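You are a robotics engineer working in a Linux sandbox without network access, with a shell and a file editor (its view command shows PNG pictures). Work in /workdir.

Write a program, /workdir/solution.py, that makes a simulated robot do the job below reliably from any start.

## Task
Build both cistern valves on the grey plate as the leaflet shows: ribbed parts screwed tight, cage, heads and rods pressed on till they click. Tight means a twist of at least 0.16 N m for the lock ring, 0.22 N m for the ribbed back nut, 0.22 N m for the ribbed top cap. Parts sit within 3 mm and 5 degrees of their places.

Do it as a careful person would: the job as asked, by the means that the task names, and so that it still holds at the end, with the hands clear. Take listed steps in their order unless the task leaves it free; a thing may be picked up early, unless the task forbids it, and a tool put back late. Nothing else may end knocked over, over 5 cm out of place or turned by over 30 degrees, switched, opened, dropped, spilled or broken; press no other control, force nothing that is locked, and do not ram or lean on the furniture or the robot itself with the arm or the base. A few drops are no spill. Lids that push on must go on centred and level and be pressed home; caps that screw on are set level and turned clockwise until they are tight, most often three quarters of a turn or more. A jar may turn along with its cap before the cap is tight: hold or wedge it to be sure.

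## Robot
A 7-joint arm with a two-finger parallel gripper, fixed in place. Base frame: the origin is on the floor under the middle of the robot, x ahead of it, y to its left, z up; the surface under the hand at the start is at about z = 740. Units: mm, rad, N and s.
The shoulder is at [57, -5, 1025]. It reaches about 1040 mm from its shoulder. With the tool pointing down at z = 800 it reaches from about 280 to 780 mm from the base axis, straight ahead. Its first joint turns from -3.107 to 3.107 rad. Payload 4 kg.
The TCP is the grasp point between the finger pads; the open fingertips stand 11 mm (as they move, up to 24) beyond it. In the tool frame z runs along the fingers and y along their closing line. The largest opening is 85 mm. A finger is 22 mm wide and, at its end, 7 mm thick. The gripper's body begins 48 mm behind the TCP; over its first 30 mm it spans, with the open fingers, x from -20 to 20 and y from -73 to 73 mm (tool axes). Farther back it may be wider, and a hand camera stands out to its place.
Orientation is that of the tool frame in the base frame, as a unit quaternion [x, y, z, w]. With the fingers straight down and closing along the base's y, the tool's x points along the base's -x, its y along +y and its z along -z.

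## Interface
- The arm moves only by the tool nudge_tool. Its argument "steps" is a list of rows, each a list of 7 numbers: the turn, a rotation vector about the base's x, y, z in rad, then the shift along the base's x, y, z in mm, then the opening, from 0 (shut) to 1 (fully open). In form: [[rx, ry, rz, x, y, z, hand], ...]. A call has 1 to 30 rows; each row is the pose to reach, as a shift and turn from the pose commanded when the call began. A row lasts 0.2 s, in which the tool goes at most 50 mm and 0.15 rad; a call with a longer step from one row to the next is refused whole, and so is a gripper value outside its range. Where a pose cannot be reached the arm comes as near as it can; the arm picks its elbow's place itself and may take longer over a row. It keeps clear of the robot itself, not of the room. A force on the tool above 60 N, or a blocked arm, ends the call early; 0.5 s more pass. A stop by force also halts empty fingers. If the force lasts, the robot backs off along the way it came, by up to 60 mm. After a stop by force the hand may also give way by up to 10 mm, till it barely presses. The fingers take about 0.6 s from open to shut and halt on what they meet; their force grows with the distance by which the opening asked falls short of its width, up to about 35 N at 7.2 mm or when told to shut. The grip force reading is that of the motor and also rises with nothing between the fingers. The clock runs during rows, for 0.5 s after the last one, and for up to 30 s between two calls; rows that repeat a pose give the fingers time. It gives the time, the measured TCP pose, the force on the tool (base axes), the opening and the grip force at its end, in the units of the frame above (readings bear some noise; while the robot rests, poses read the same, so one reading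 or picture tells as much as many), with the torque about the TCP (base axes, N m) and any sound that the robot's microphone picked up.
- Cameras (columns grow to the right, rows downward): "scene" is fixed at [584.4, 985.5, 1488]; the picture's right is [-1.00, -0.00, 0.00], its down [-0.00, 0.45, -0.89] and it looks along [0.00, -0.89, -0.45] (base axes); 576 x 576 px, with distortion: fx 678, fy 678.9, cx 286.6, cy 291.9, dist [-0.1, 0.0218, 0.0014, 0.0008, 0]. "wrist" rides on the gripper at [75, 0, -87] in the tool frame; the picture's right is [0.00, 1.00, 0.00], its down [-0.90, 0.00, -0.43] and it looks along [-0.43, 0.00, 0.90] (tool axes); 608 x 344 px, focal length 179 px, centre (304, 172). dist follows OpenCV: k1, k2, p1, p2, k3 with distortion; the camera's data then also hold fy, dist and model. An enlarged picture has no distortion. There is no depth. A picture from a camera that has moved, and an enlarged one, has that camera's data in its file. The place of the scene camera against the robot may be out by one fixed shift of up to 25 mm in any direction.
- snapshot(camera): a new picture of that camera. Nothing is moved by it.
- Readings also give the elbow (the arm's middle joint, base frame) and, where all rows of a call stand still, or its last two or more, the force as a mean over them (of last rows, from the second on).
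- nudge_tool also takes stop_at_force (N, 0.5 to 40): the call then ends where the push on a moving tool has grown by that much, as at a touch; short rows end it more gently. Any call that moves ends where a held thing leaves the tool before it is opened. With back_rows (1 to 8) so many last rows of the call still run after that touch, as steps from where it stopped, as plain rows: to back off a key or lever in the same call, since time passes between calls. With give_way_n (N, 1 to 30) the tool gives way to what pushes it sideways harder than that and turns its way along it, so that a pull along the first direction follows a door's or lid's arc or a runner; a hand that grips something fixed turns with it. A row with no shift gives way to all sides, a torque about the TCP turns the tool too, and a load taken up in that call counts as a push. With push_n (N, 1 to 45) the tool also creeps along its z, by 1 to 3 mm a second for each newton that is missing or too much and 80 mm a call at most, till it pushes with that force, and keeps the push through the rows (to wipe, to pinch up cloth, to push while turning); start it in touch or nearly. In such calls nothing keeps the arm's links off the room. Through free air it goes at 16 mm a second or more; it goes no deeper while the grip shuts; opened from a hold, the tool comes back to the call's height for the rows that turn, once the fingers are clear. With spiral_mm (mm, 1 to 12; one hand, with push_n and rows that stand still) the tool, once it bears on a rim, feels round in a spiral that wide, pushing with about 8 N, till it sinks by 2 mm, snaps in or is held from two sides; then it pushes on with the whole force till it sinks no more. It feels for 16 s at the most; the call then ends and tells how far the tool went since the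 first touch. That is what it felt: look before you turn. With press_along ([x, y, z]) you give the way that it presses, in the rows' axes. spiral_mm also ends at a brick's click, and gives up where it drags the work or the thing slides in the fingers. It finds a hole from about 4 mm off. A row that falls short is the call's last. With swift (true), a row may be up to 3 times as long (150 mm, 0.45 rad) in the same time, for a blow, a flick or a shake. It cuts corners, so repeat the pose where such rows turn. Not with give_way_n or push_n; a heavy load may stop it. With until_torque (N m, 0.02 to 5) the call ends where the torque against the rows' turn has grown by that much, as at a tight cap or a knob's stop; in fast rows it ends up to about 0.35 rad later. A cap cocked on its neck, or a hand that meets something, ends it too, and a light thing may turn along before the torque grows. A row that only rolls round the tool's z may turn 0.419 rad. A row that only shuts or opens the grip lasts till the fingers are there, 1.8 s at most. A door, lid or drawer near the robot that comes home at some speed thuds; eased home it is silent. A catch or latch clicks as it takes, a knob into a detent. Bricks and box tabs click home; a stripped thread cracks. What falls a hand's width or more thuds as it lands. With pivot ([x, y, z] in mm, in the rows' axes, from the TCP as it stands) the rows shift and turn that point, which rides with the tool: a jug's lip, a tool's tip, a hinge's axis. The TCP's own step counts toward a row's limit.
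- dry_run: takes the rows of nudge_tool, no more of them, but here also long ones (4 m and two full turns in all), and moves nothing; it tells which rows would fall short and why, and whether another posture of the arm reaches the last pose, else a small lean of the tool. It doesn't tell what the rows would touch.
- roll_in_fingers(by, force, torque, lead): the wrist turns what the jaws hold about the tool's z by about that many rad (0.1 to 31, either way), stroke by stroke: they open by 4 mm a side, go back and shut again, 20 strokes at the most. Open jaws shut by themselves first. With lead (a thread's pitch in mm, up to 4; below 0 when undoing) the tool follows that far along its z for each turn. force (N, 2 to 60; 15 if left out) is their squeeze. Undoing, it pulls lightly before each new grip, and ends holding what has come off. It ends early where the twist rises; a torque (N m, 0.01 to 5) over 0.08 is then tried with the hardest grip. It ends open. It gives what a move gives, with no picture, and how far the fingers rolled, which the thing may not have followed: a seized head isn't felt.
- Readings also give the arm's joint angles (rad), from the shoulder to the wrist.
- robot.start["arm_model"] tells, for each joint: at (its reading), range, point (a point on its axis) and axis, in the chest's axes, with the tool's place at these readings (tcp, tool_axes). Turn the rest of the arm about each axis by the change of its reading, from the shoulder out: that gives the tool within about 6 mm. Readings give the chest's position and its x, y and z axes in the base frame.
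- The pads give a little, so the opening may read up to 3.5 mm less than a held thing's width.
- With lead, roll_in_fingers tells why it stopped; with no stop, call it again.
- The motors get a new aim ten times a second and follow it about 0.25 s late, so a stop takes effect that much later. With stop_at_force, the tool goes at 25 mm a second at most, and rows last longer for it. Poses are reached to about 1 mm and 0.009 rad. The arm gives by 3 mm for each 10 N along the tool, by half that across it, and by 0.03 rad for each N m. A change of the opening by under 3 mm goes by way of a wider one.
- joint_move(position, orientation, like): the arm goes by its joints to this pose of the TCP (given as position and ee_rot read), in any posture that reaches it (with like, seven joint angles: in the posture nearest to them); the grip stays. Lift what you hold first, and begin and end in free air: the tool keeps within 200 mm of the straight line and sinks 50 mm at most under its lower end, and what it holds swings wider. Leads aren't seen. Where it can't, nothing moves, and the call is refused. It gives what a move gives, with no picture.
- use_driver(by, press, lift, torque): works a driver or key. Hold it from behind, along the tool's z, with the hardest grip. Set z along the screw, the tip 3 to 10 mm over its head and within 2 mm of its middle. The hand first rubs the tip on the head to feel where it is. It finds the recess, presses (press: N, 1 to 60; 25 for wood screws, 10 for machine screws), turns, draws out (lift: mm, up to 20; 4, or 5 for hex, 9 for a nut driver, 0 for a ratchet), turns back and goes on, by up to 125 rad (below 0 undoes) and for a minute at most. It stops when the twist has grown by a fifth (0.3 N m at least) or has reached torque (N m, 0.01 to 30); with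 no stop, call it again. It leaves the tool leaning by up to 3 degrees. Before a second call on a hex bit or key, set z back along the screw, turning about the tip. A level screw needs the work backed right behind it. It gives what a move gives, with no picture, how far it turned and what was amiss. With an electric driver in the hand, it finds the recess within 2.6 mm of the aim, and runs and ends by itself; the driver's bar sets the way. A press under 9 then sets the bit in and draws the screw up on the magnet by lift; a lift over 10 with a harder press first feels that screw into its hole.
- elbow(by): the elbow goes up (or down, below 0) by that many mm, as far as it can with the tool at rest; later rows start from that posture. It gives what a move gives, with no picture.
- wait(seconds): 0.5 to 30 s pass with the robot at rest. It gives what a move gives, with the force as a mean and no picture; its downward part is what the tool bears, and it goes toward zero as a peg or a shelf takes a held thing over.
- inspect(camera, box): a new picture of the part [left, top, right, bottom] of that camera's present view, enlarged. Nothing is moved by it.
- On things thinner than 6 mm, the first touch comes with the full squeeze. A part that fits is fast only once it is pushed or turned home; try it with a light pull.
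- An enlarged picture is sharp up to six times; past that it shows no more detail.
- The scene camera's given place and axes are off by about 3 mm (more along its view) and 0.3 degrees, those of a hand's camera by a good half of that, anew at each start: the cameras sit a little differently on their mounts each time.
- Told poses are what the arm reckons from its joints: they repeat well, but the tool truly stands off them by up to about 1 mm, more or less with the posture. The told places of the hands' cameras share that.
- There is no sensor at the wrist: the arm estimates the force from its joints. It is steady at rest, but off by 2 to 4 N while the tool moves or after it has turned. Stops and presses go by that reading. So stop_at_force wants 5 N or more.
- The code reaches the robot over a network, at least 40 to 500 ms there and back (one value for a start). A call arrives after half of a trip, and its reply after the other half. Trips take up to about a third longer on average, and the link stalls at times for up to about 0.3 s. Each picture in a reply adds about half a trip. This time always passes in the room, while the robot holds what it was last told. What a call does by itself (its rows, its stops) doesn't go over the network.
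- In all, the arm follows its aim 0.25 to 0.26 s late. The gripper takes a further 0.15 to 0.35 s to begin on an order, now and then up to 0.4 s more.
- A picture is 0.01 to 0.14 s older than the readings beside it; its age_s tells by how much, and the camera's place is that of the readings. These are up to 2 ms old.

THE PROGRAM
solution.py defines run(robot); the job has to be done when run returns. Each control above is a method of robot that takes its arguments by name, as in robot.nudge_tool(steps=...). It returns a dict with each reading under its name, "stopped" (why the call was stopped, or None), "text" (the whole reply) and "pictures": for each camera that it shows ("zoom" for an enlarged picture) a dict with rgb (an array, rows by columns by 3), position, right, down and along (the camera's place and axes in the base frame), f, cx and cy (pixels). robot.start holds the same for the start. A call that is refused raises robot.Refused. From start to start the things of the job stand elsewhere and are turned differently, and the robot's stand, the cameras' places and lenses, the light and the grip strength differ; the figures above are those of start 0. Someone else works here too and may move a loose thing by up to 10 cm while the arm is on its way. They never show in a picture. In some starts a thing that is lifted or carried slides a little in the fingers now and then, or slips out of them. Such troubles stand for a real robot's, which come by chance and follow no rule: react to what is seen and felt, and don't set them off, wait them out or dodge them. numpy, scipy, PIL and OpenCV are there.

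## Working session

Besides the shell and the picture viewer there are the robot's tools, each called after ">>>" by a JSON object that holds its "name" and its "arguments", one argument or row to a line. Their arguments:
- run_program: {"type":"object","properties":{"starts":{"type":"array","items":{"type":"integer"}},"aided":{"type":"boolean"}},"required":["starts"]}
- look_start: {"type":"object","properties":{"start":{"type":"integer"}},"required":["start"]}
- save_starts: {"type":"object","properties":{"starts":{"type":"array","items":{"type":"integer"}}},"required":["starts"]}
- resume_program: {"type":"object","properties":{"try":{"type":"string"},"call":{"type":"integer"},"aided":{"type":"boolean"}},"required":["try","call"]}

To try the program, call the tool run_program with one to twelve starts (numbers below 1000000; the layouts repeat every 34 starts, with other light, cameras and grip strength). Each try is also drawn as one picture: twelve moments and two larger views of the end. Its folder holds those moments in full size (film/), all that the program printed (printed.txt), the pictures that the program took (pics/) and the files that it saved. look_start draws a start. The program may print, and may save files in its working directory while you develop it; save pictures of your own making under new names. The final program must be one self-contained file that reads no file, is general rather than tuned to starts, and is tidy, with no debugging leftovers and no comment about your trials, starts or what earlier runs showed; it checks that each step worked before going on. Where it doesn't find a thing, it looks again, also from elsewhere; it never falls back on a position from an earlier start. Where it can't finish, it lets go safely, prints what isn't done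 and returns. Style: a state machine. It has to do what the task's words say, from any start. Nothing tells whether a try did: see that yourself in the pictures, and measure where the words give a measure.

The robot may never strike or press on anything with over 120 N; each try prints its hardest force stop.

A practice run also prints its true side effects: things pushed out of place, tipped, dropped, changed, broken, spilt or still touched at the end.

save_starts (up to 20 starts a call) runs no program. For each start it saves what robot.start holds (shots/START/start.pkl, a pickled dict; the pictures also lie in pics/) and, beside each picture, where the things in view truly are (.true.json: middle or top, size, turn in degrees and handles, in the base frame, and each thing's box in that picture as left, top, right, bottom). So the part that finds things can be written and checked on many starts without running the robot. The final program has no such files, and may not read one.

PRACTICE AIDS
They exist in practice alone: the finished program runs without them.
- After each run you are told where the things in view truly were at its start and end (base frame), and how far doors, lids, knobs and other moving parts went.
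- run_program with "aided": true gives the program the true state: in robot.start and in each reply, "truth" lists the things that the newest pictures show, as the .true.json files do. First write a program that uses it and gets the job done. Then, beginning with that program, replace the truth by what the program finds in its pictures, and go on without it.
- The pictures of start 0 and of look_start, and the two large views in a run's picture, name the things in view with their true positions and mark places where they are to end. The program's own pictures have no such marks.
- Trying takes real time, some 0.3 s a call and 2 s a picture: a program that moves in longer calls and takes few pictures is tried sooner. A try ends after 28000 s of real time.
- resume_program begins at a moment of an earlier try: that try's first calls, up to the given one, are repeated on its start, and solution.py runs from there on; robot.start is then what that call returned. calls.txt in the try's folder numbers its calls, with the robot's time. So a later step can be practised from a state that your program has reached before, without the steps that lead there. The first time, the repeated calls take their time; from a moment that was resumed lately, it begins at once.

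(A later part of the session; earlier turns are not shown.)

```bash
cd /workdir && cat dev/e2.py dev/e3.py dev/e6.py dev/e10.py dev/e11.py; cat tmp/L tmp/sv.py tmp/cal.py tmp/tr.py tmp/mont.py
```

```text
def touch(j,xy,h):
    a=j.arm; a.grip(0); j.travel(Pose(at_height(xy,h+24+25),tool_axes(bearing(xy))))
    a.rise(-15,step=5); a.rise(-20,step=0.8,stop_at_force=6); log('TOUCH',h,a.pose.p[2]-TABLE-24.2,a.force); a.rise(30)
def wind(j,torque):
    a,b,p=j.arm,j.bench,j.part; axis=b.axis['fill']; foot=40.; tilt=0.5
    blocks=b.blocks([q for q in b.parts if q.fitted and q.valve=='fill']); blocks=np.array([k for k in blocks if apart(k,axis)>3])
    angles=np.arange(2.8,-2.81,-0.14); best=[];run=[]
    for an in angles:
        po=hold(p.width,p.tips,bearing(axis)+an,tilt).shifted(at_height(axis,29))
        ok=strain(po)<0.5 and strain(po.shifted(60*UP))<1 and b.clearance(po.apply(hand_points(48)),blocks)>8
        run=run+[an] if ok else []
        if len(run)>len(best): best=run
    best=best[:16] if best[0]<0 else best[-16:]
    log('stroke',best[0],best[-1])
    arc=lambda f:[hold(p.width,p.tips,bearing(axis)+an,tilt).shifted(at_height(axis,f)) for an in best]
    a.grip(50)
    s=arc(foot)[0]; pre=s.shifted(-50*s.R[:,2]); 
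    j.travel(pre.shifted(70*UP)); a.move(pre,15,stop_at_force=10); a.move(s,8,stop_at_force=10)
    for k in range(16):
        v=a.look_at(at_height(axis,foot)+p.shape.facets,12); show(v,p.shape,Pose(at_height(axis,foot)),'wind'); log('truth',tru(p.name),'est',foot)
        a.grip(0); z0=a.pose.p[2]; A=arc(foot)
        ok=a.follow(A[1:]+[A[-1]],push_n=6,press_along=[0,0,-1],until_torque=torque); a.aim=a.pose
        foot+=a.pose.p[2]-z0; foot=max(foot,28)
        i=int(np.argmin([np.linalg.norm(turn_vector(q.R@a.pose.R.T)) for q in A]))
        log('stroke',k,'ok',ok,'dz',a.pose.p[2]-z0,'i',i)
        a.grip(48); A=arc(foot); a.follow(A[i::-1]+[A[0]])
        if not ok and i<4: break
    v=a.look_at(at_height(axis,foot)+p.shape.facets,12); show(v,p.shape,Pose(at_height(axis,foot)),'wind'); log('truth',tru(p.name),'est',foot)
    a.move(pre,15); a.rise(70)
def top(j,valve):
    return max([{'fill':132,'flush':84}[valve]]+[_truth[q.name]['foot_top_z'][1]-740 for q in j.bench.parts if q.fitted and q.valve==valve and q.shape is not ROD])
def run(robot):
    j=Job(Spy(robot)); a=j.arm; j.survey(); j.calibrate(); b=j.bench
    touch(j,b.axis['fill'],132); touch(j,b.axis['flush'],84); touch(j,b.plate.apply(np.array([0,-45.,0])) if apart(b.plate.apply(np.array([0,-45.,0])),SHOULDER)<0 else b.plate.apply(np.array([-92,-45.,0])),12)
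    for p in j.bench.parts:
        save_state(j)
        log('=====',p.name); j.part=p; _cur[0]=p.name; p.entry=top(j,p.valve)
        j.pick(); j.carry(); log('truth',tru(p.name)); j.insert()
        if p.fixing=='click':
            a.press(30,8); log('pressed foot',j.foot(),a.reply['text'][-300:] if p.name=='inlet head' else '')
        if p.fixing=='screw' and p.name!='ribbed back nut':
            a.look_at((a.pose@j.held).apply(p.shape.facets),8); log('truth',tru(p.name))
            if a.pose.R[2,2]>-0.998:
                f=j.foot(); a.grip(p.width+14); a.rise(50); g=hold(p.width,p.tips,bearing(b.axis[p.valve])).shifted(at_height(b.axis[p.valve],f)); a.jump(g.shifted(50*UP)); a.move(g,8,stop_at_force=8)
            for k in range(3):
                r=a.read(a.robot.roll_in_fingers(by=12,lead=3,torque=p.torque*1.5)); a.aim=a.pose; a.order=a.opening; log(r['text'][:900].replace('\n',' | '))
                a.look_at((a.pose@j.held).apply(p.shape.facets),8); log('truth',tru(p.name))
                if r['stopped']: break
        j.release(); log('truth',tru(p.name))
        t=_truth[p.name]; p.pose.p[2]=t['foot_top_z'][0]
        if p.name=='ribbed back nut': save_state(j); wind(j,0.5)
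KEY={6: [693.0, 637.9, 1288.4], 40: [764.7, 644.1, 1209.6], 74: [874.4, 916.9, 1437.0], 108: [928.6, 521.3, 1349.1]}

def peek(j,*names):
    a=j.arm; p=j.part; ax=at_height(j.bench.axis[p.valve],p.home)
    v=a.look_at(ax+p.shape.facets,14); t=_truth[p.name]; show(v,p.shape,Pose(at_height(ax,t['foot_top_z'][0]-740)),'peek')
    log('truth',[(n,_truth[n]['foot_top_z'][0]-740,_truth[n]['yaw']) for n in (p.name,)+names])
def wind(j,torque):
    a,b,p=j.arm,j.bench,j.part; axis=b.axis['fill']; foot=40.; tilt=0.5
    best=np.linspace(2.52,0.56,15)
    arc=lambda f:[hold(p.width,p.tips,bearing(axis)+an,tilt).shifted(at_height(axis,f-(best[0]-an)/np.pi)) for an in best]
    a.grip(58)
    s=arc(foot)[0]; pre=s.shifted(-50*s.R[:,2]); 
    j.travel(pre.shifted(70*UP)); a.move(pre,15,stop_at_force=10); a.move(s,8,stop_at_force=10)
    stops=0
    for k in range(26):
        if k%4==0 or k>10 or stops: peek(j)
        a.grip(0); A=arc(foot)
        ok=a.follow(A[1:]+[A[-1]]*2,until_torque=torque)
        i=int(np.argmin([np.linalg.norm(turn_vector(q.R@a.pose.R.T)) for q in A]))
        foot=max(foot-(best[0]-best[i])/np.pi,28.5)
        log('stroke',k,'ok',ok,'i',i,'foot',foot,'torque',torque)
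        a.grip(58); z=arc(foot)[0].p[2]; A=[q.shifted((z-q.p[2])*UP) for q in A]; a.follow(A[i::-1]+[A[0]]*2)
        if k%4==3: a.jump(A[0])
        if not ok:
            stops+=1; torque=[.3,.3,.4,.5,.7,1,1.5,2,3,3][stops]
        if stops>7: break
    peek(j)
    a.move(pre,15); a.rise(70)
def screw(j,other,pitch):
    a,b,p=j.arm,j.bench,j.part; axis=b.axis[p.valve]; foot=j.foot()
    at=lambda an,f: hold(p.width,p.tips,bearing(axis)+an).shifted(at_height(axis,f))
    an=wrap(azimuth_of(a.aim.R[:,0])-bearing(axis)); torque=0.3; stops=0
    for k in range(9):
        first=True
        while an>-2.4:
            A=[at(an-0.2*i,foot-0.2*i*pitch/6.283-0.7) for i in range(1,7)]
            ok=a.follow(A+[A[-1]]*2,until_torque=torque); now=an+wrap(azimuth_of(a.pose.R[:,0])-bearing(axis)-an)
            foot=max(foot-(an-now)*pitch/6.283,p.home); an=now
            if not ok:
                stops+=1; torque=[.3,.3,.4,.5,.7,1,1.5,2,3,3][stops]; peek(j,other)
                if stops>7: return
        peek(j,other); a.grip(p.width+14)
        a.follow([at(x,foot-0.7) for x in np.linspace(an,2.8,24)[1:]]+[at(2.8,foot-0.7)]*2); an=2.8; a.jump(at(an,foot-0.7)); a.grip(0)
def run(robot):
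    s=min(KEY,key=lambda k:np.linalg.norm(np.array(KEY[k])-robot.start['pictures']['scene']['position']))
    j=Job(Spy(robot)); a=j.arm; aim,order,table=a.aim,a.order,a.table; load_state(j,STATE); _n[0]=2; a.aim,a.order,a.table=aim,order,table
    j.calibrate(); b=j.bench
    todo={6:['rubber washer','ribbed back nut'],40:['inlet head','diaphragm plug','ribbed top cap'],74:['valve cage','lock ring'],108:['inlet filter','inlet head','diaphragm plug','ribbed top cap']}[s]
    for n in todo:
        p=b[n]; save_state(j)
        log('=====',p.name); j.part=p; _cur[0]=p.name
        for k in range(3):
            j.pick(); a.rise(110,step=30); a.follow([a.aim]*2)
            if a.opening>3: break
            j.held=None; a.aim=a.pose; a.grip(60)
        j.carry(); j.insert()
        if p.fixing=='click' and not a.reply.get('heard'):
            a.press(30,8); log('pressed foot',j.foot())
        if p.fixing=='screw' and p.name!='ribbed back nut':
            other='inlet head' if p.valve=='fill' else 'valve cage'
            peek(j,other); save_state(j)
            if s==108:
                for by,t in ((12,.22),(6,.22),(3,.22),(3,.1),(3,.05),(3,.26)):
                    r=a.read(a.robot.roll_in_fingers(by=by,lead=2.5,torque=t)); a.aim=a.pose; a.order=a.opening; peek(j,other)
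            else: screw(j,other,2.5)
        j.release(); log('truth',tru(p.name))
        if p.name=='ribbed back nut': save_state(j); wind(j,0.3)
def run(robot):
    j=Job(Spy(robot)); a=j.arm; load_state(j,STATE); b=j.bench; p=j.part=b['ribbed top cap']; other='inlet head'; axis=b.axis[p.valve]; foot=152
    a.aim=a.pose; a.order=0
    at=lambda an,d=(0,0,0): hold(p.width,p.tips,bearing(axis)+an).shifted(at_height(axis,foot)+d)
    def yaws():
        a.look_at(at_height(axis,foot)+p.shape.facets,14); return np.array([_truth[n]['yaw'] for n in (p.name,other)])
    def reset():
        a.grip(62); a.move(at(1.0)) if abs(wrap(azimuth_of(a.aim.R[:,0])-bearing(axis)))<2 else (a.move(at(-1)),a.move(at(1))); a.follow([at(1.0)]*2)
    y=[yaws()]
    def rep(tag):
        y.append(yaws()); log('RES',tag,'turned',(y[-1]-y[-2]+180)%360-180,'rel',(y[-1][0]-y[-1][1])%360,'F',a.force,'grip',a.reply['grasp_force'],a.opening,'z',a.pose.p[2],(a.reply['stopped'] or '')[:18],a.reply.get('heard'),_truth[other]['tilt'],_truth[other]['foot_top_z'][0]-740)
    arc=lambda d=(0,0,0),n=10:[at(x,d) for x in np.linspace(1,0,n+1)[1:]]+[at(0,d)]*2

    def rel(tag):
        rep(tag); t=a.torque.copy(); f=a.force.copy(); c=_truth[p.name]['centre']; a.grip(64); log('RES    held T',t-a.torque,'F',f-a.force,c,a.pose.p,a.reply.get('heard')); a.aim=a.pose
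    def reset():
        a.grip(64); a.move(at(-1)) if abs(wrap(azimuth_of(a.aim.R[:,0])-bearing(axis)))>2 else 0; a.move(at(1)); a.follow([at(1.0)]*2); a.grip(0)

    for f in (8,12,16,20,20,24,24,28,32,38):
        reset(); d=heading(bearing(axis)+0.7+np.pi/2)
        a.follow([at(1)]*6+[at(x) for x in np.linspace(1,.4,13)]+[at(.4)]*2,push_n=f,press_along=d.tolist()); a.aim=a.pose; rel(f'sidepush {f}'); rep('free')
    reset(); a.press(14,8); rel('level'); rep('free')
def run(robot):
    j=Job(Spy(robot)); a=j.arm; load_state(j,STATE); b=j.bench; p=j.part=b['lock ring']; other='valve cage'; axis=b.axis[p.valve]; foot=122.5
    a.aim=a.pose; a.order=0
    at=lambda an,d=(0,0,0): hold(p.width,p.tips,bearing(axis)+an).shifted(at_height(axis,foot)+d)
    def yaws():
        a.look_at(at_height(axis,foot)+p.shape.facets,14); return np.array([_truth[n]['yaw'] for n in (p.name,other)])
    y=[yaws()]
    def rep(tag):
        y.append(yaws()); log('RES',tag,'turned',(y[-1]-y[-2]+180)%360-180,'rel',(y[-1][0]-y[-1][1])%360,'F',a.force,a.opening,'z',a.pose.p[2],(a.reply['stopped'] or '')[:18],a.reply.get('heard'),_truth[other]['tilt'],_truth[other]['foot_top_z'][0]-740,_truth[p.name]['foot_top_z'][0]-740)
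    def rel(tag):
        rep(tag); t=a.torque.copy(); f=a.force.copy(); a.grip(68); log('RES    held T',t-a.torque,'F',f-a.force,a.reply.get('heard')); a.aim=a.pose
    def reset():
        a.grip(68); a.move(at(-1)) if abs(wrap(azimuth_of(a.aim.R[:,0])-bearing(axis)))>2 else 0; a.move(at(1)); a.follow([at(1.0)]*2); a.grip(0)

    def short(tag):
        h=a.reply.get('heard'); a.look_at(at_height(axis,foot)+p.shape.facets,14); t=_truth[other]; log('RES',tag,'F',a.force,a.pose.p,h,t['centre'],t['yaw'],t['tilt']); return h
    reset(); short('held')
    for lift in (2,4,7,12):
        a.move(at(1,(0,0,lift)),2); short(f'up {lift}')
        for dz in (1.5,.5,-.5,-1.5,-3):
            a.move(at(1,(0,0,dz)),1.5)
            log('RES  dz',dz,a.force,a.pose.p[2],a.reply.get('heard'))
        short('down')
    a.move(at(1)); a.grip(75); short('open'); a.read(a.robot.wait(seconds=8)); short('wait')
    g=lambda dz: hold(60,3,bearing(axis)+1).shifted(at_height(axis,102+dz))
    a.move(g(0),5); a.grip(0); short('cage held')
    for dz in (-1,-2.5,2,4,1.5,.5,-.5,-1.5,-3):
        a.move(g(dz),1.5); log('RES  dz',dz,a.force,a.pose.p[2],a.reply.get('heard'))
    a.grip(75); short('open')
def run(robot):
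    j=Job(Spy(robot)); a=j.arm; load_state(j,STATE); b=j.bench; p=j.part=b['lock ring']; other='valve cage'; axis=b.axis[p.valve]; foot=122.5
    a.aim=a.pose; a.order=0
    at=lambda an,d=(0,0,0): hold(p.width,p.tips,bearing(axis)+an).shifted(at_height(axis,foot)+d)
    def yaws():
        a.look_at(at_height(axis,foot)+p.shape.facets,14); return np.array([_truth[n]['yaw'] for n in (p.name,other)])
    y=[yaws()]
    def rep(tag):
        y.append(yaws()); log('RES',tag,'turned',(y[-1]-y[-2]+180)%360-180,'rel',(y[-1][0]-y[-1][1])%360,'F',a.force,a.opening,'z',a.pose.p[2],(a.reply['stopped'] or '')[:18],a.reply.get('heard'),_truth[other]['tilt'],_truth[other]['foot_top_z'][0]-740,_truth[p.name]['foot_top_z'][0]-740)
    def rel(tag):
        rep(tag); t=a.torque.copy(); f=a.force.copy(); a.grip(68); log('RES    held T',t-a.torque,'F',f-a.force,a.reply.get('heard')); a.aim=a.pose
    def reset():
        a.grip(68); a.move(at(-1)) if abs(wrap(azimuth_of(a.aim.R[:,0])-bearing(axis)))>2 else 0; a.move(at(1)); a.follow([at(1.0)]*2); a.grip(0)

    def short(tag):
        h=a.reply.get('heard'); a.look_at(at_height(axis,foot)+p.shape.facets,14); t=_truth[other]; log('RES',tag,'F',a.force,a.pose.p,h,t['centre'],t['yaw'],t['tilt'],'ring',_truth[p.name]['yaw'],_truth[p.name]['foot_top_z'][0]-740,'T',a.torque,(a.reply['stopped'] or '')[:18]); return h

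    g=lambda dz: hold(60,3,bearing(axis)+1).shifted(at_height(axis,102+dz))
    a.grip(75); a.move(at(-1)); a.move(at(1))
    def resnap():
        a.grip(75); a.move(at(1)); a.move(g(0),5); a.grip(0); short('cage held'); a.grip(75); short('open'); a.move(at(1),5)
    resnap(); stops=0
    for k in range(9):
        a.grip(0); h=short('ring held')
        if not h:
            a.follow([at(x,(0,0,-(1-x)*3/6.283-.7)) for x in np.linspace(1,-1,16)]+[at(-1,(0,0,-1.7))],until_torque=[.35,.35,.45,.6,.8,1.2][stops]); stop=a.reply['stopped']; h=short('turned'); foot=max(foot-.95,120); stops+=bool(stop)
        a.grip(66); h=short('opened') or h
        if h: resnap()
        else: a.move(at(1))
        if stops>5: break
#!/bin/bash
# L run from to
awk -v a=$2 -v b=$3 '$1>=a && $1<=b' /workdir/runs/$1*/log.txt | grep -v 'time_s: \|travel level' | sed -e "s/'//g" -e 's/0\.0,/0,/g' -e 's/, /,/g' -e 's/stopped in row \([0-9]*\): the force on the tool changed by as much as was asked[^{]*/STOP\1 /' -e 's/stop_at_force/saf/' -e 's/: /:/g'| cut -c1-${4:-230}
import pickle,sys,time,glob
for f in ('1_model','2_vision'): exec(open(f'/workdir/src/{f}.py').read())
from tr import truth,start
from rect import sheet
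np.set_printoptions(suppress=True,precision=2,linewidth=200)
def load(s):
    tab=table_colour(start(s)['pictures']['wrist']['rgb'])
    return [View(z,Pose(z['tcp'],z['R']),85,tab,np.zeros(6)) for z in pickle.load(open(f'/workdir/runs/006_start{s}/shots.pkl','rb'))]
if __name__=='__main__':
    res={};ims=[]
    for s in (1,4,6,8,10,13,17,19):
        t=time.time();T=truth(s);V=load(s);pl=Plan(V)
        ims.append((np.stack([pl.share('white',0),pl.bare*.5,pl.share('wood',20)],-1)*255).astype(np.uint8))
        for p in valve_set()+[Part('seat','white',SEAT,'')]:
            c=pl.candidates(p)
            P=T[p.name]['centre'] if p.name in T else c[0][1].p
            good=[x[0] for x in c if apart(x[1].p,P)<6]; bad=[x[0] for x in c if apart(x[1].p,P)>=6]
            res.setdefault(p.name,[]).append('%.2f/%.2f'%(max(good+[0]),max(bad+[0])))
        print(s,P,round(time.time()-t),end='; ')
    print()
    for n in res: print('%-16s'%n,*res[n])
    sheet([cv2.resize(i,None,fx=.8,fy=.8,interpolation=cv2.INTER_AREA) for i in ims],'a.png',1540)
import sys; sys.path.append('../dev')
from vis0 import *; from shapes0 import *; from rect import sheet; import pickle; from tr import truth
np.set_printoptions(suppress=True,precision=2,linewidth=200)
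S=pickle.load(open('../runs/004_start0/shots.pkl','rb'));T=truth(0)
pos={n:np.array([*t['centre'][:2],740.]) for n,t in T.items()}; pos['seat']=np.array([566,-284.3,740]);pos['stem']=np.array([491,-359.3,740])
Rs={n:np.eye(3) for n in pos}; Rs['rod head']=turn([0,0,np.radians(26)])
names=list(pos); obs=[]
for z in S:
    if z['tag']=='hand': continue
    v=View(z)
    for n in names:
        u=v.project(pos[n]+[[0,0,0],[0,0,Shape(*PROF[n]).height]])
        if n==z['tag'] or (z['tag']=='plate' and n in('seat','stem')): obs.append((n,v))
cal=np.zeros(6); off=np.zeros((len(obs),2))
prof={n:[(s[0],np.array(s[1],float)) if isinstance(s,tuple) else (0,np.array(s,float)) for s in PROF[n]] for n in names}
p0={n:[p.copy() for _,p in prof[n]] for n in names}
idx={};k=6+2*len(names)+2*len(obs);k0=k
for n in names:
    for a,(o,p) in enumerate(prof[n]):
        for j in range(len(p)): idx[n,a,j]=k;k+=2
for it in range(10):
    Js,Ss,Ws=[],[],[]
    for oi,(n,v) in enumerate(obs):
        v.set(cal); sh=Shape(*prof[n]); R=Rs[n]; P,Tn,I=sh.edges(R.T@(v.eye-pos[n]),2.0)
        rad=unit((P-np.array([sh.solids[a][0] for a in I[:,0]]))*[1,1,0])@R.T
        P=P@R.T+pos[n]; uv,nn,s,w=v.probe(P,Tn@R.T,14)
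        g=np.stack([((v.project(P+.01*e)-uv)*nn).sum(1)/.01 for e in np.eye(3)],1)
        J=np.zeros((len(P),k)); J[:,:3]=-g@v.A; J[:,3:6]=-np.cross(P-v.eye,g)@v.A
        i=6+2*names.index(n);J[:,i:i+2]=g[:,:2]; i=6+2*len(names)+2*oi;J[:,i:i+2]=g[:,:2]
        ii=np.array([idx[n,a,j] for a,j,_ in I]); J[np.arange(len(P)),ii]=(g*rad).sum(1); J[np.arange(len(P)),ii+1]=g[:,2]
        Js.append(J);Ss.append(s);Ws.append(w)
    prior=np.r_[[1]*3,[3e5]*3,[.01]*(2*len(names)),[100]*(2*len(obs)),[1e6 if it<4 else 20]*(k-k0)]
    pull=np.zeros(k); pull[:6]=-cal; pull[6+2*len(names):k0]=-off.ravel()
    for (n,a,j),i in idx.items(): pull[i:i+2]=p0[n][a][j]-prof[n][a][1][j]
    x,m=settle(np.vstack(Js),np.vstack(Ss),np.vstack(Ws),[[6,4],[3,3],[2,2],[1.5,1.5],[2.5,2],[2,1.5],[1.5,1],[1,1],[1,1],[1,1]][it],prior,pull=pull)
    cal+=x[:6]; off+=x[6+2*len(names):k0].reshape(-1,2)
    for i,n in enumerate(names): pos[n][:2]+=x[6+2*i:8+2*i]
    for (n,a,j),i in idx.items():
        if prof[n][a][1][j,0]>0: prof[n][a][1][j]+=x[i:i+2]
    if it in (3,9): print(cal[:3],np.degrees(cal[3:]),m.mean(),off.std())
for n in names: print(n,pos[n][:2],' | '.join(' '.join('%.1f,%.1f'%tuple(q) for q in p) for _,p in prof[n]))
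ims=[];cnt={}
for oi,(n,v) in enumerate(obs):
    cnt[n]=cnt.get(n,0)+1
    if cnt[n]>1: continue
    v.set(cal);R=Rs[n];P=Shape(*prof[n]).edges(R.T@(v.eye-pos[n]),3)[0]@R.T+pos[n]+[*off[oi],0]
    ims.append(crop(v,P,draw(v,P,1.5),1.5))
ims.sort(key=lambda i:-i.shape[0]);sheet(ims,'a.png',1600)
import pickle,json,numpy as np
def truth(s):
    t={}
    for c in('scene','wrist'):
        for x in json.load(open(f'/workdir/shots/{s}/pics/000_{c}.true.json'))['things']: t[x['name']]=x
    return t
def start(s): return pickle.load(open(f'/workdir/shots/{s}/start.pkl','rb'))
import sys
from PIL import Image
def mont(fs,out,cols=2,scale=1.0):
    ims=[Image.open(f).convert('RGB') for f in fs]
    ims=[i.resize((int(i.width*scale),int(i.height*scale)),Image.LANCZOS) for i in ims]
    w=max(i.width for i in ims);h=max(i.height for i in ims)
    rows=(len(ims)+cols-1)//cols
    M=Image.new('RGB',(w*cols,h*rows))
    for k,i in enumerate(ims): M.paste(i,((k%cols)*w,(k//cols)*h))
    M.save(out)
if __name__=='__main__':
    mont(sys.argv[4:],sys.argv[1],int(sys.argv[2]),float(sys.argv[3]))
```

View /workdir/start0/pics/000_scene.png

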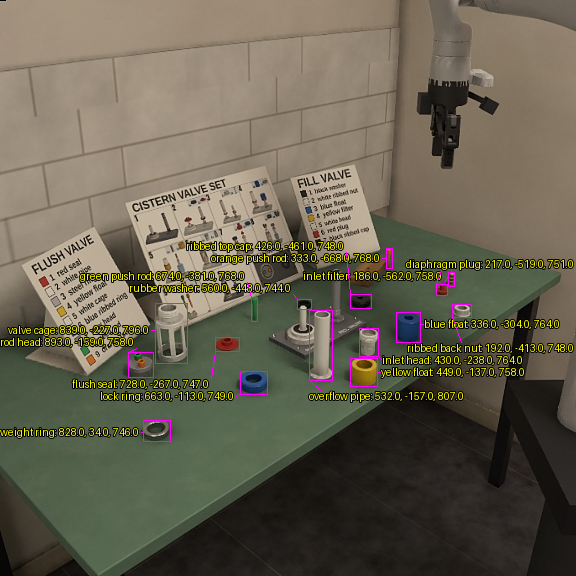

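```bash
cd /workdir && ls runs/008_start6 runs/008_start6/film runs/004_start0 runs/003_start0 runs/003_start0/pics runs/001_start0/pics shots shots/0; cat shots/0/pics/*wrist*.true.json 2>/dev/null | head -c 3000
```

```text
runs/001_start0/pics:
000_scene.json
000_scene.png
000_wrist.json
000_wrist.png
001_zoom.json
001_zoom.png
002_zoom.json
002_zoom.png
003_zoom.json
003_zoom.png
004_zoom.json
004_zoom.png
005_zoom.json
005_zoom.png
006_zoom.json
006_zoom.png
007_zoom.json
007_zoom.png
008_zoom.json
008_zoom.png

runs/003_start0:
calls.txt
film
film.png
pics
printed.txt
solution.py

runs/003_start0/pics:
000_scene.json
000_scene.png
000_wrist.json
000_wrist.png
001_zoom.json
001_zoom.png
005_zoom.json
005_zoom.png
007_zoom.json
007_zoom.png
009_zoom.json
009_zoom.png
012_wrist.json
012_wrist.png
015_zoom.json
015_zoom.png
018_zoom.json
018_zoom.png
022_zoom.json
022_zoom.png

runs/004_start0:
calls.txt
film
film.png
pics
printed.txt
shots.pkl
solution.py

runs/008_start6:
calls.txt
film
film.png
log.txt
pics
printed.txt
solution.py
state0061.gz
state0078.gz
state0093.gz
state0108.gz
state0196.gz
state0212.gz
state0228.gz
state0244.gz
state0258.gz
state0275.gz
state0292.gz
state0310.gz
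state0326.gz
state0345.gz
state0368.gz
state0385.gz
state0402.gz
v0043_cal120.jpg
v0043_cal152.jpg
v0043_cal344.jpg
v0043_cal384.jpg
v0043_cal536.jpg
v0043_cal568.jpg
v0043_cal728.jpg
v0043_cal960.jpg
v0066_locate.jpg
v0073_held.jpg
v0078_placed.jpg
v0081_locate.jpg
v0088_held.jpg
v0093_placed.jpg
v0096_locate.jpg
v0103_held.jpg
v0108_placed.jpg
v0114_wind.jpg
v0119_wind.jpg
v0124_wind.jpg
v0129_wind.jpg
v0134_wind.jpg
v0139_wind.jpg
v0144_wind.jpg
v0149_wind.jpg
v0154_wind.jpg
v0159_wind.jpg
v0164_wind.jpg
v0169_wind.jpg
v0174_wind.jpg
v0179_wind.jpg
v0184_wind.jpg
v0189_wind.jpg
v0194_wind.jpg
v0200_locate.jpg
v0207_held.jpg
v0212_placed.jpg
v0215_locate.jpg
v0222_held.jpg
v0228_placed.jpg
v0232_locate.jpg
v0239_held.jpg
v0244_placed.jpg
v0247_locate.jpg
v0253_held.jpg
v0258_placed.jpg
v0262_locate.jpg
v0269_held.jpg
v0275_placed.jpg
v0279_locate.jpg
v0286_held.jpg
v0292_placed.jpg
v0296_locate.jpg
v0303_held.jpg
v0310_placed.jpg
v0314_locate.jpg
v0321_held.jpg
v0326_placed.jpg
v0330_locate.jpg
v0337_held.jpg
v0345_placed.jpg
v0349_locate.jpg
v0356_held.jpg
v0368_placed.jpg
v0372_locate.jpg
v0379_held.jpg
v0385_placed.jpg
v0389_locate.jpg
v0396_held.jpg
v0402_placed.jpg
v0406_locate.jpg
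v0414_held.jpg
v0420_placed.jpg
views.pkl

runs/008_start6/film:
00_0s.png
01_37s.png
02_88s.png
03_120s.png
04_177s.png
05_251s.png
06_355s.png
07_497s.png
08_696s.png
09_820s.png
10_1028s.png
11_1158s.png

shots:
0
1
10
108
11
12
13
14
15
16
17
18
19
2
3
4
40
5
6
7
74
8
9

shots/0:
pics
start.pkl
{"time_s": 0.0, "things": [{"name": "flush seal", "centre": [728.0, -267.0, 747.0], "size": [50.0, 48.0, 14.0], "yaw": -31.0, "tilt": 0, "foot_top_z": [740.0, 754.0], "box": [306, 233, 320, 243]}, {"name": "overflow pipe", "centre": [532.0, -157.0, 807.0], "size": [46.0, 44.0, 135.0], "yaw": 49.0, "tilt": 0, "foot_top_z": [740.0, 875.0], "box": [342, 186, 366, 225]}, {"name": "weight ring", "centre": [828.0, 34.0, 746.0], "size": [46.0, 44.0, 12.0], "yaw": 113.0, "tilt": 0, "foot_top_z": [740.0, 752.0]}, {"name": "yellow float", "centre": [449.0, -137.0, 758.0], "size": [49.0, 47.0, 36.0], "yaw": 77.0, "tilt": 0, "foot_top_z": [740.0, 776.0], "box": [351, 161, 371, 181]}, {"name": "rubber washer", "centre": [560.0, -448.0, 744.0], "size": [34.0, 32.0, 9.0], "yaw": -164.0, "tilt": 0, "foot_top_z": [740.0, 749.0], "box": [253, 195, 264, 205]}, {"name": "blue float", "centre": [336.0, -304.0, 764.0], "size": [50.0, 48.0, 48.0], "yaw": 171.0, "tilt": 0, "foot_top_z": [740.0, 788.0], "box": [293, 122, 313, 145]}, {"name": "inlet filter", "centre": [186.0, -562.0, 758.0], "size": [11.0, 11.0, 37.0], "yaw": -175.0, "tilt": 0, "foot_top_z": [740.0, 777.0], "box": [182, 63, 196, 70]}, {"name": "diaphragm plug", "centre": [217.0, -519.0, 751.0], "size": [28.0, 28.0, 23.0], "yaw": -55.0, "tilt": 0, "foot_top_z": [740.0, 763.0], "box": [207, 75, 220, 88]}, {"name": "valve cage", "centre": [839.0, -227.0, 796.0], "size": [60.0, 60.0, 112.0], "yaw": 45.0, "tilt": 0, "foot_top_z": [740.0, 852.0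], "box": [315, 253, 334, 291]}, {"name": "lock ring", "centre": [663.0, -113.0, 749.0], "size": [52.0, 52.0, 19.0], "yaw": 167.0, "tilt": 0, "foot_top_z": [740.0, 759.0], "box": [350, 220, 367, 233]}, {"name": "rod head", "centre": [893.0, -159.0, 758.0], "size": [49.0, 49.0, 36.0], "yaw": 116.0, "tilt": 0, "foot_top_z": [740.0, 776.0], "box": [333, 265, 346, 278]}, {"name": "green push rod", "centre": [674.0, -381.0, 768.0], "size": [14.0, 14.0, 56.0], "yaw": -2.0, "tilt": 0, "foot_top_z": [740.0, 796.0], "box": [277, 226, 282, 240]}, {"name": "orange push rod", "centre": [333.0, -668.0, 768.0], "size": [14.0, 14.0, 56.0], "yaw": 141.0, "tilt": 0, "foot_top_z": [740.0, 796.0], "box": [151, 128, 170, 137]}, {"name": "ribbed back nut", "centre": [192.0, -413.0, 748.0], "size": [41.0, 39.0, 16.0], "yaw": 9.0, "tilt": 0, "foot_top_z": [740.0, 756.0], "box": [248, 60, 266, 80]}, {"name": "inlet head", "centre": [430.0, -238.0, 764.0], "size": [37.0, 37.0, 49.0], "yaw": 70.0, "tilt": 0, "foot_top_z": [740.0, 789.0], "box": [320, 158, 334, 176]}, {"name": "ribbed top cap", "centre": [426.0, -461.0, 748.0], "size": [48.0, 48.0, 17.0], "yaw": -170.0, "tilt": 0, "foot_top_z": [740.0, 757.0], "box": [240, 154, 258, 171]}]}
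```

```bash
cd /workdir && python3 tmp/mont.py tmp/a.png 3 0.9 runs/001_start0/pics/00[1-6]_zoom.png && python3 tmp/mont.py tmp/b.png 4 0.7 runs/008_start6/v0{286_held,292_placed,303_held,310_placed,337_held,345_placed,368_placed,385_placed}.jpg
```

```text
(no output)
```

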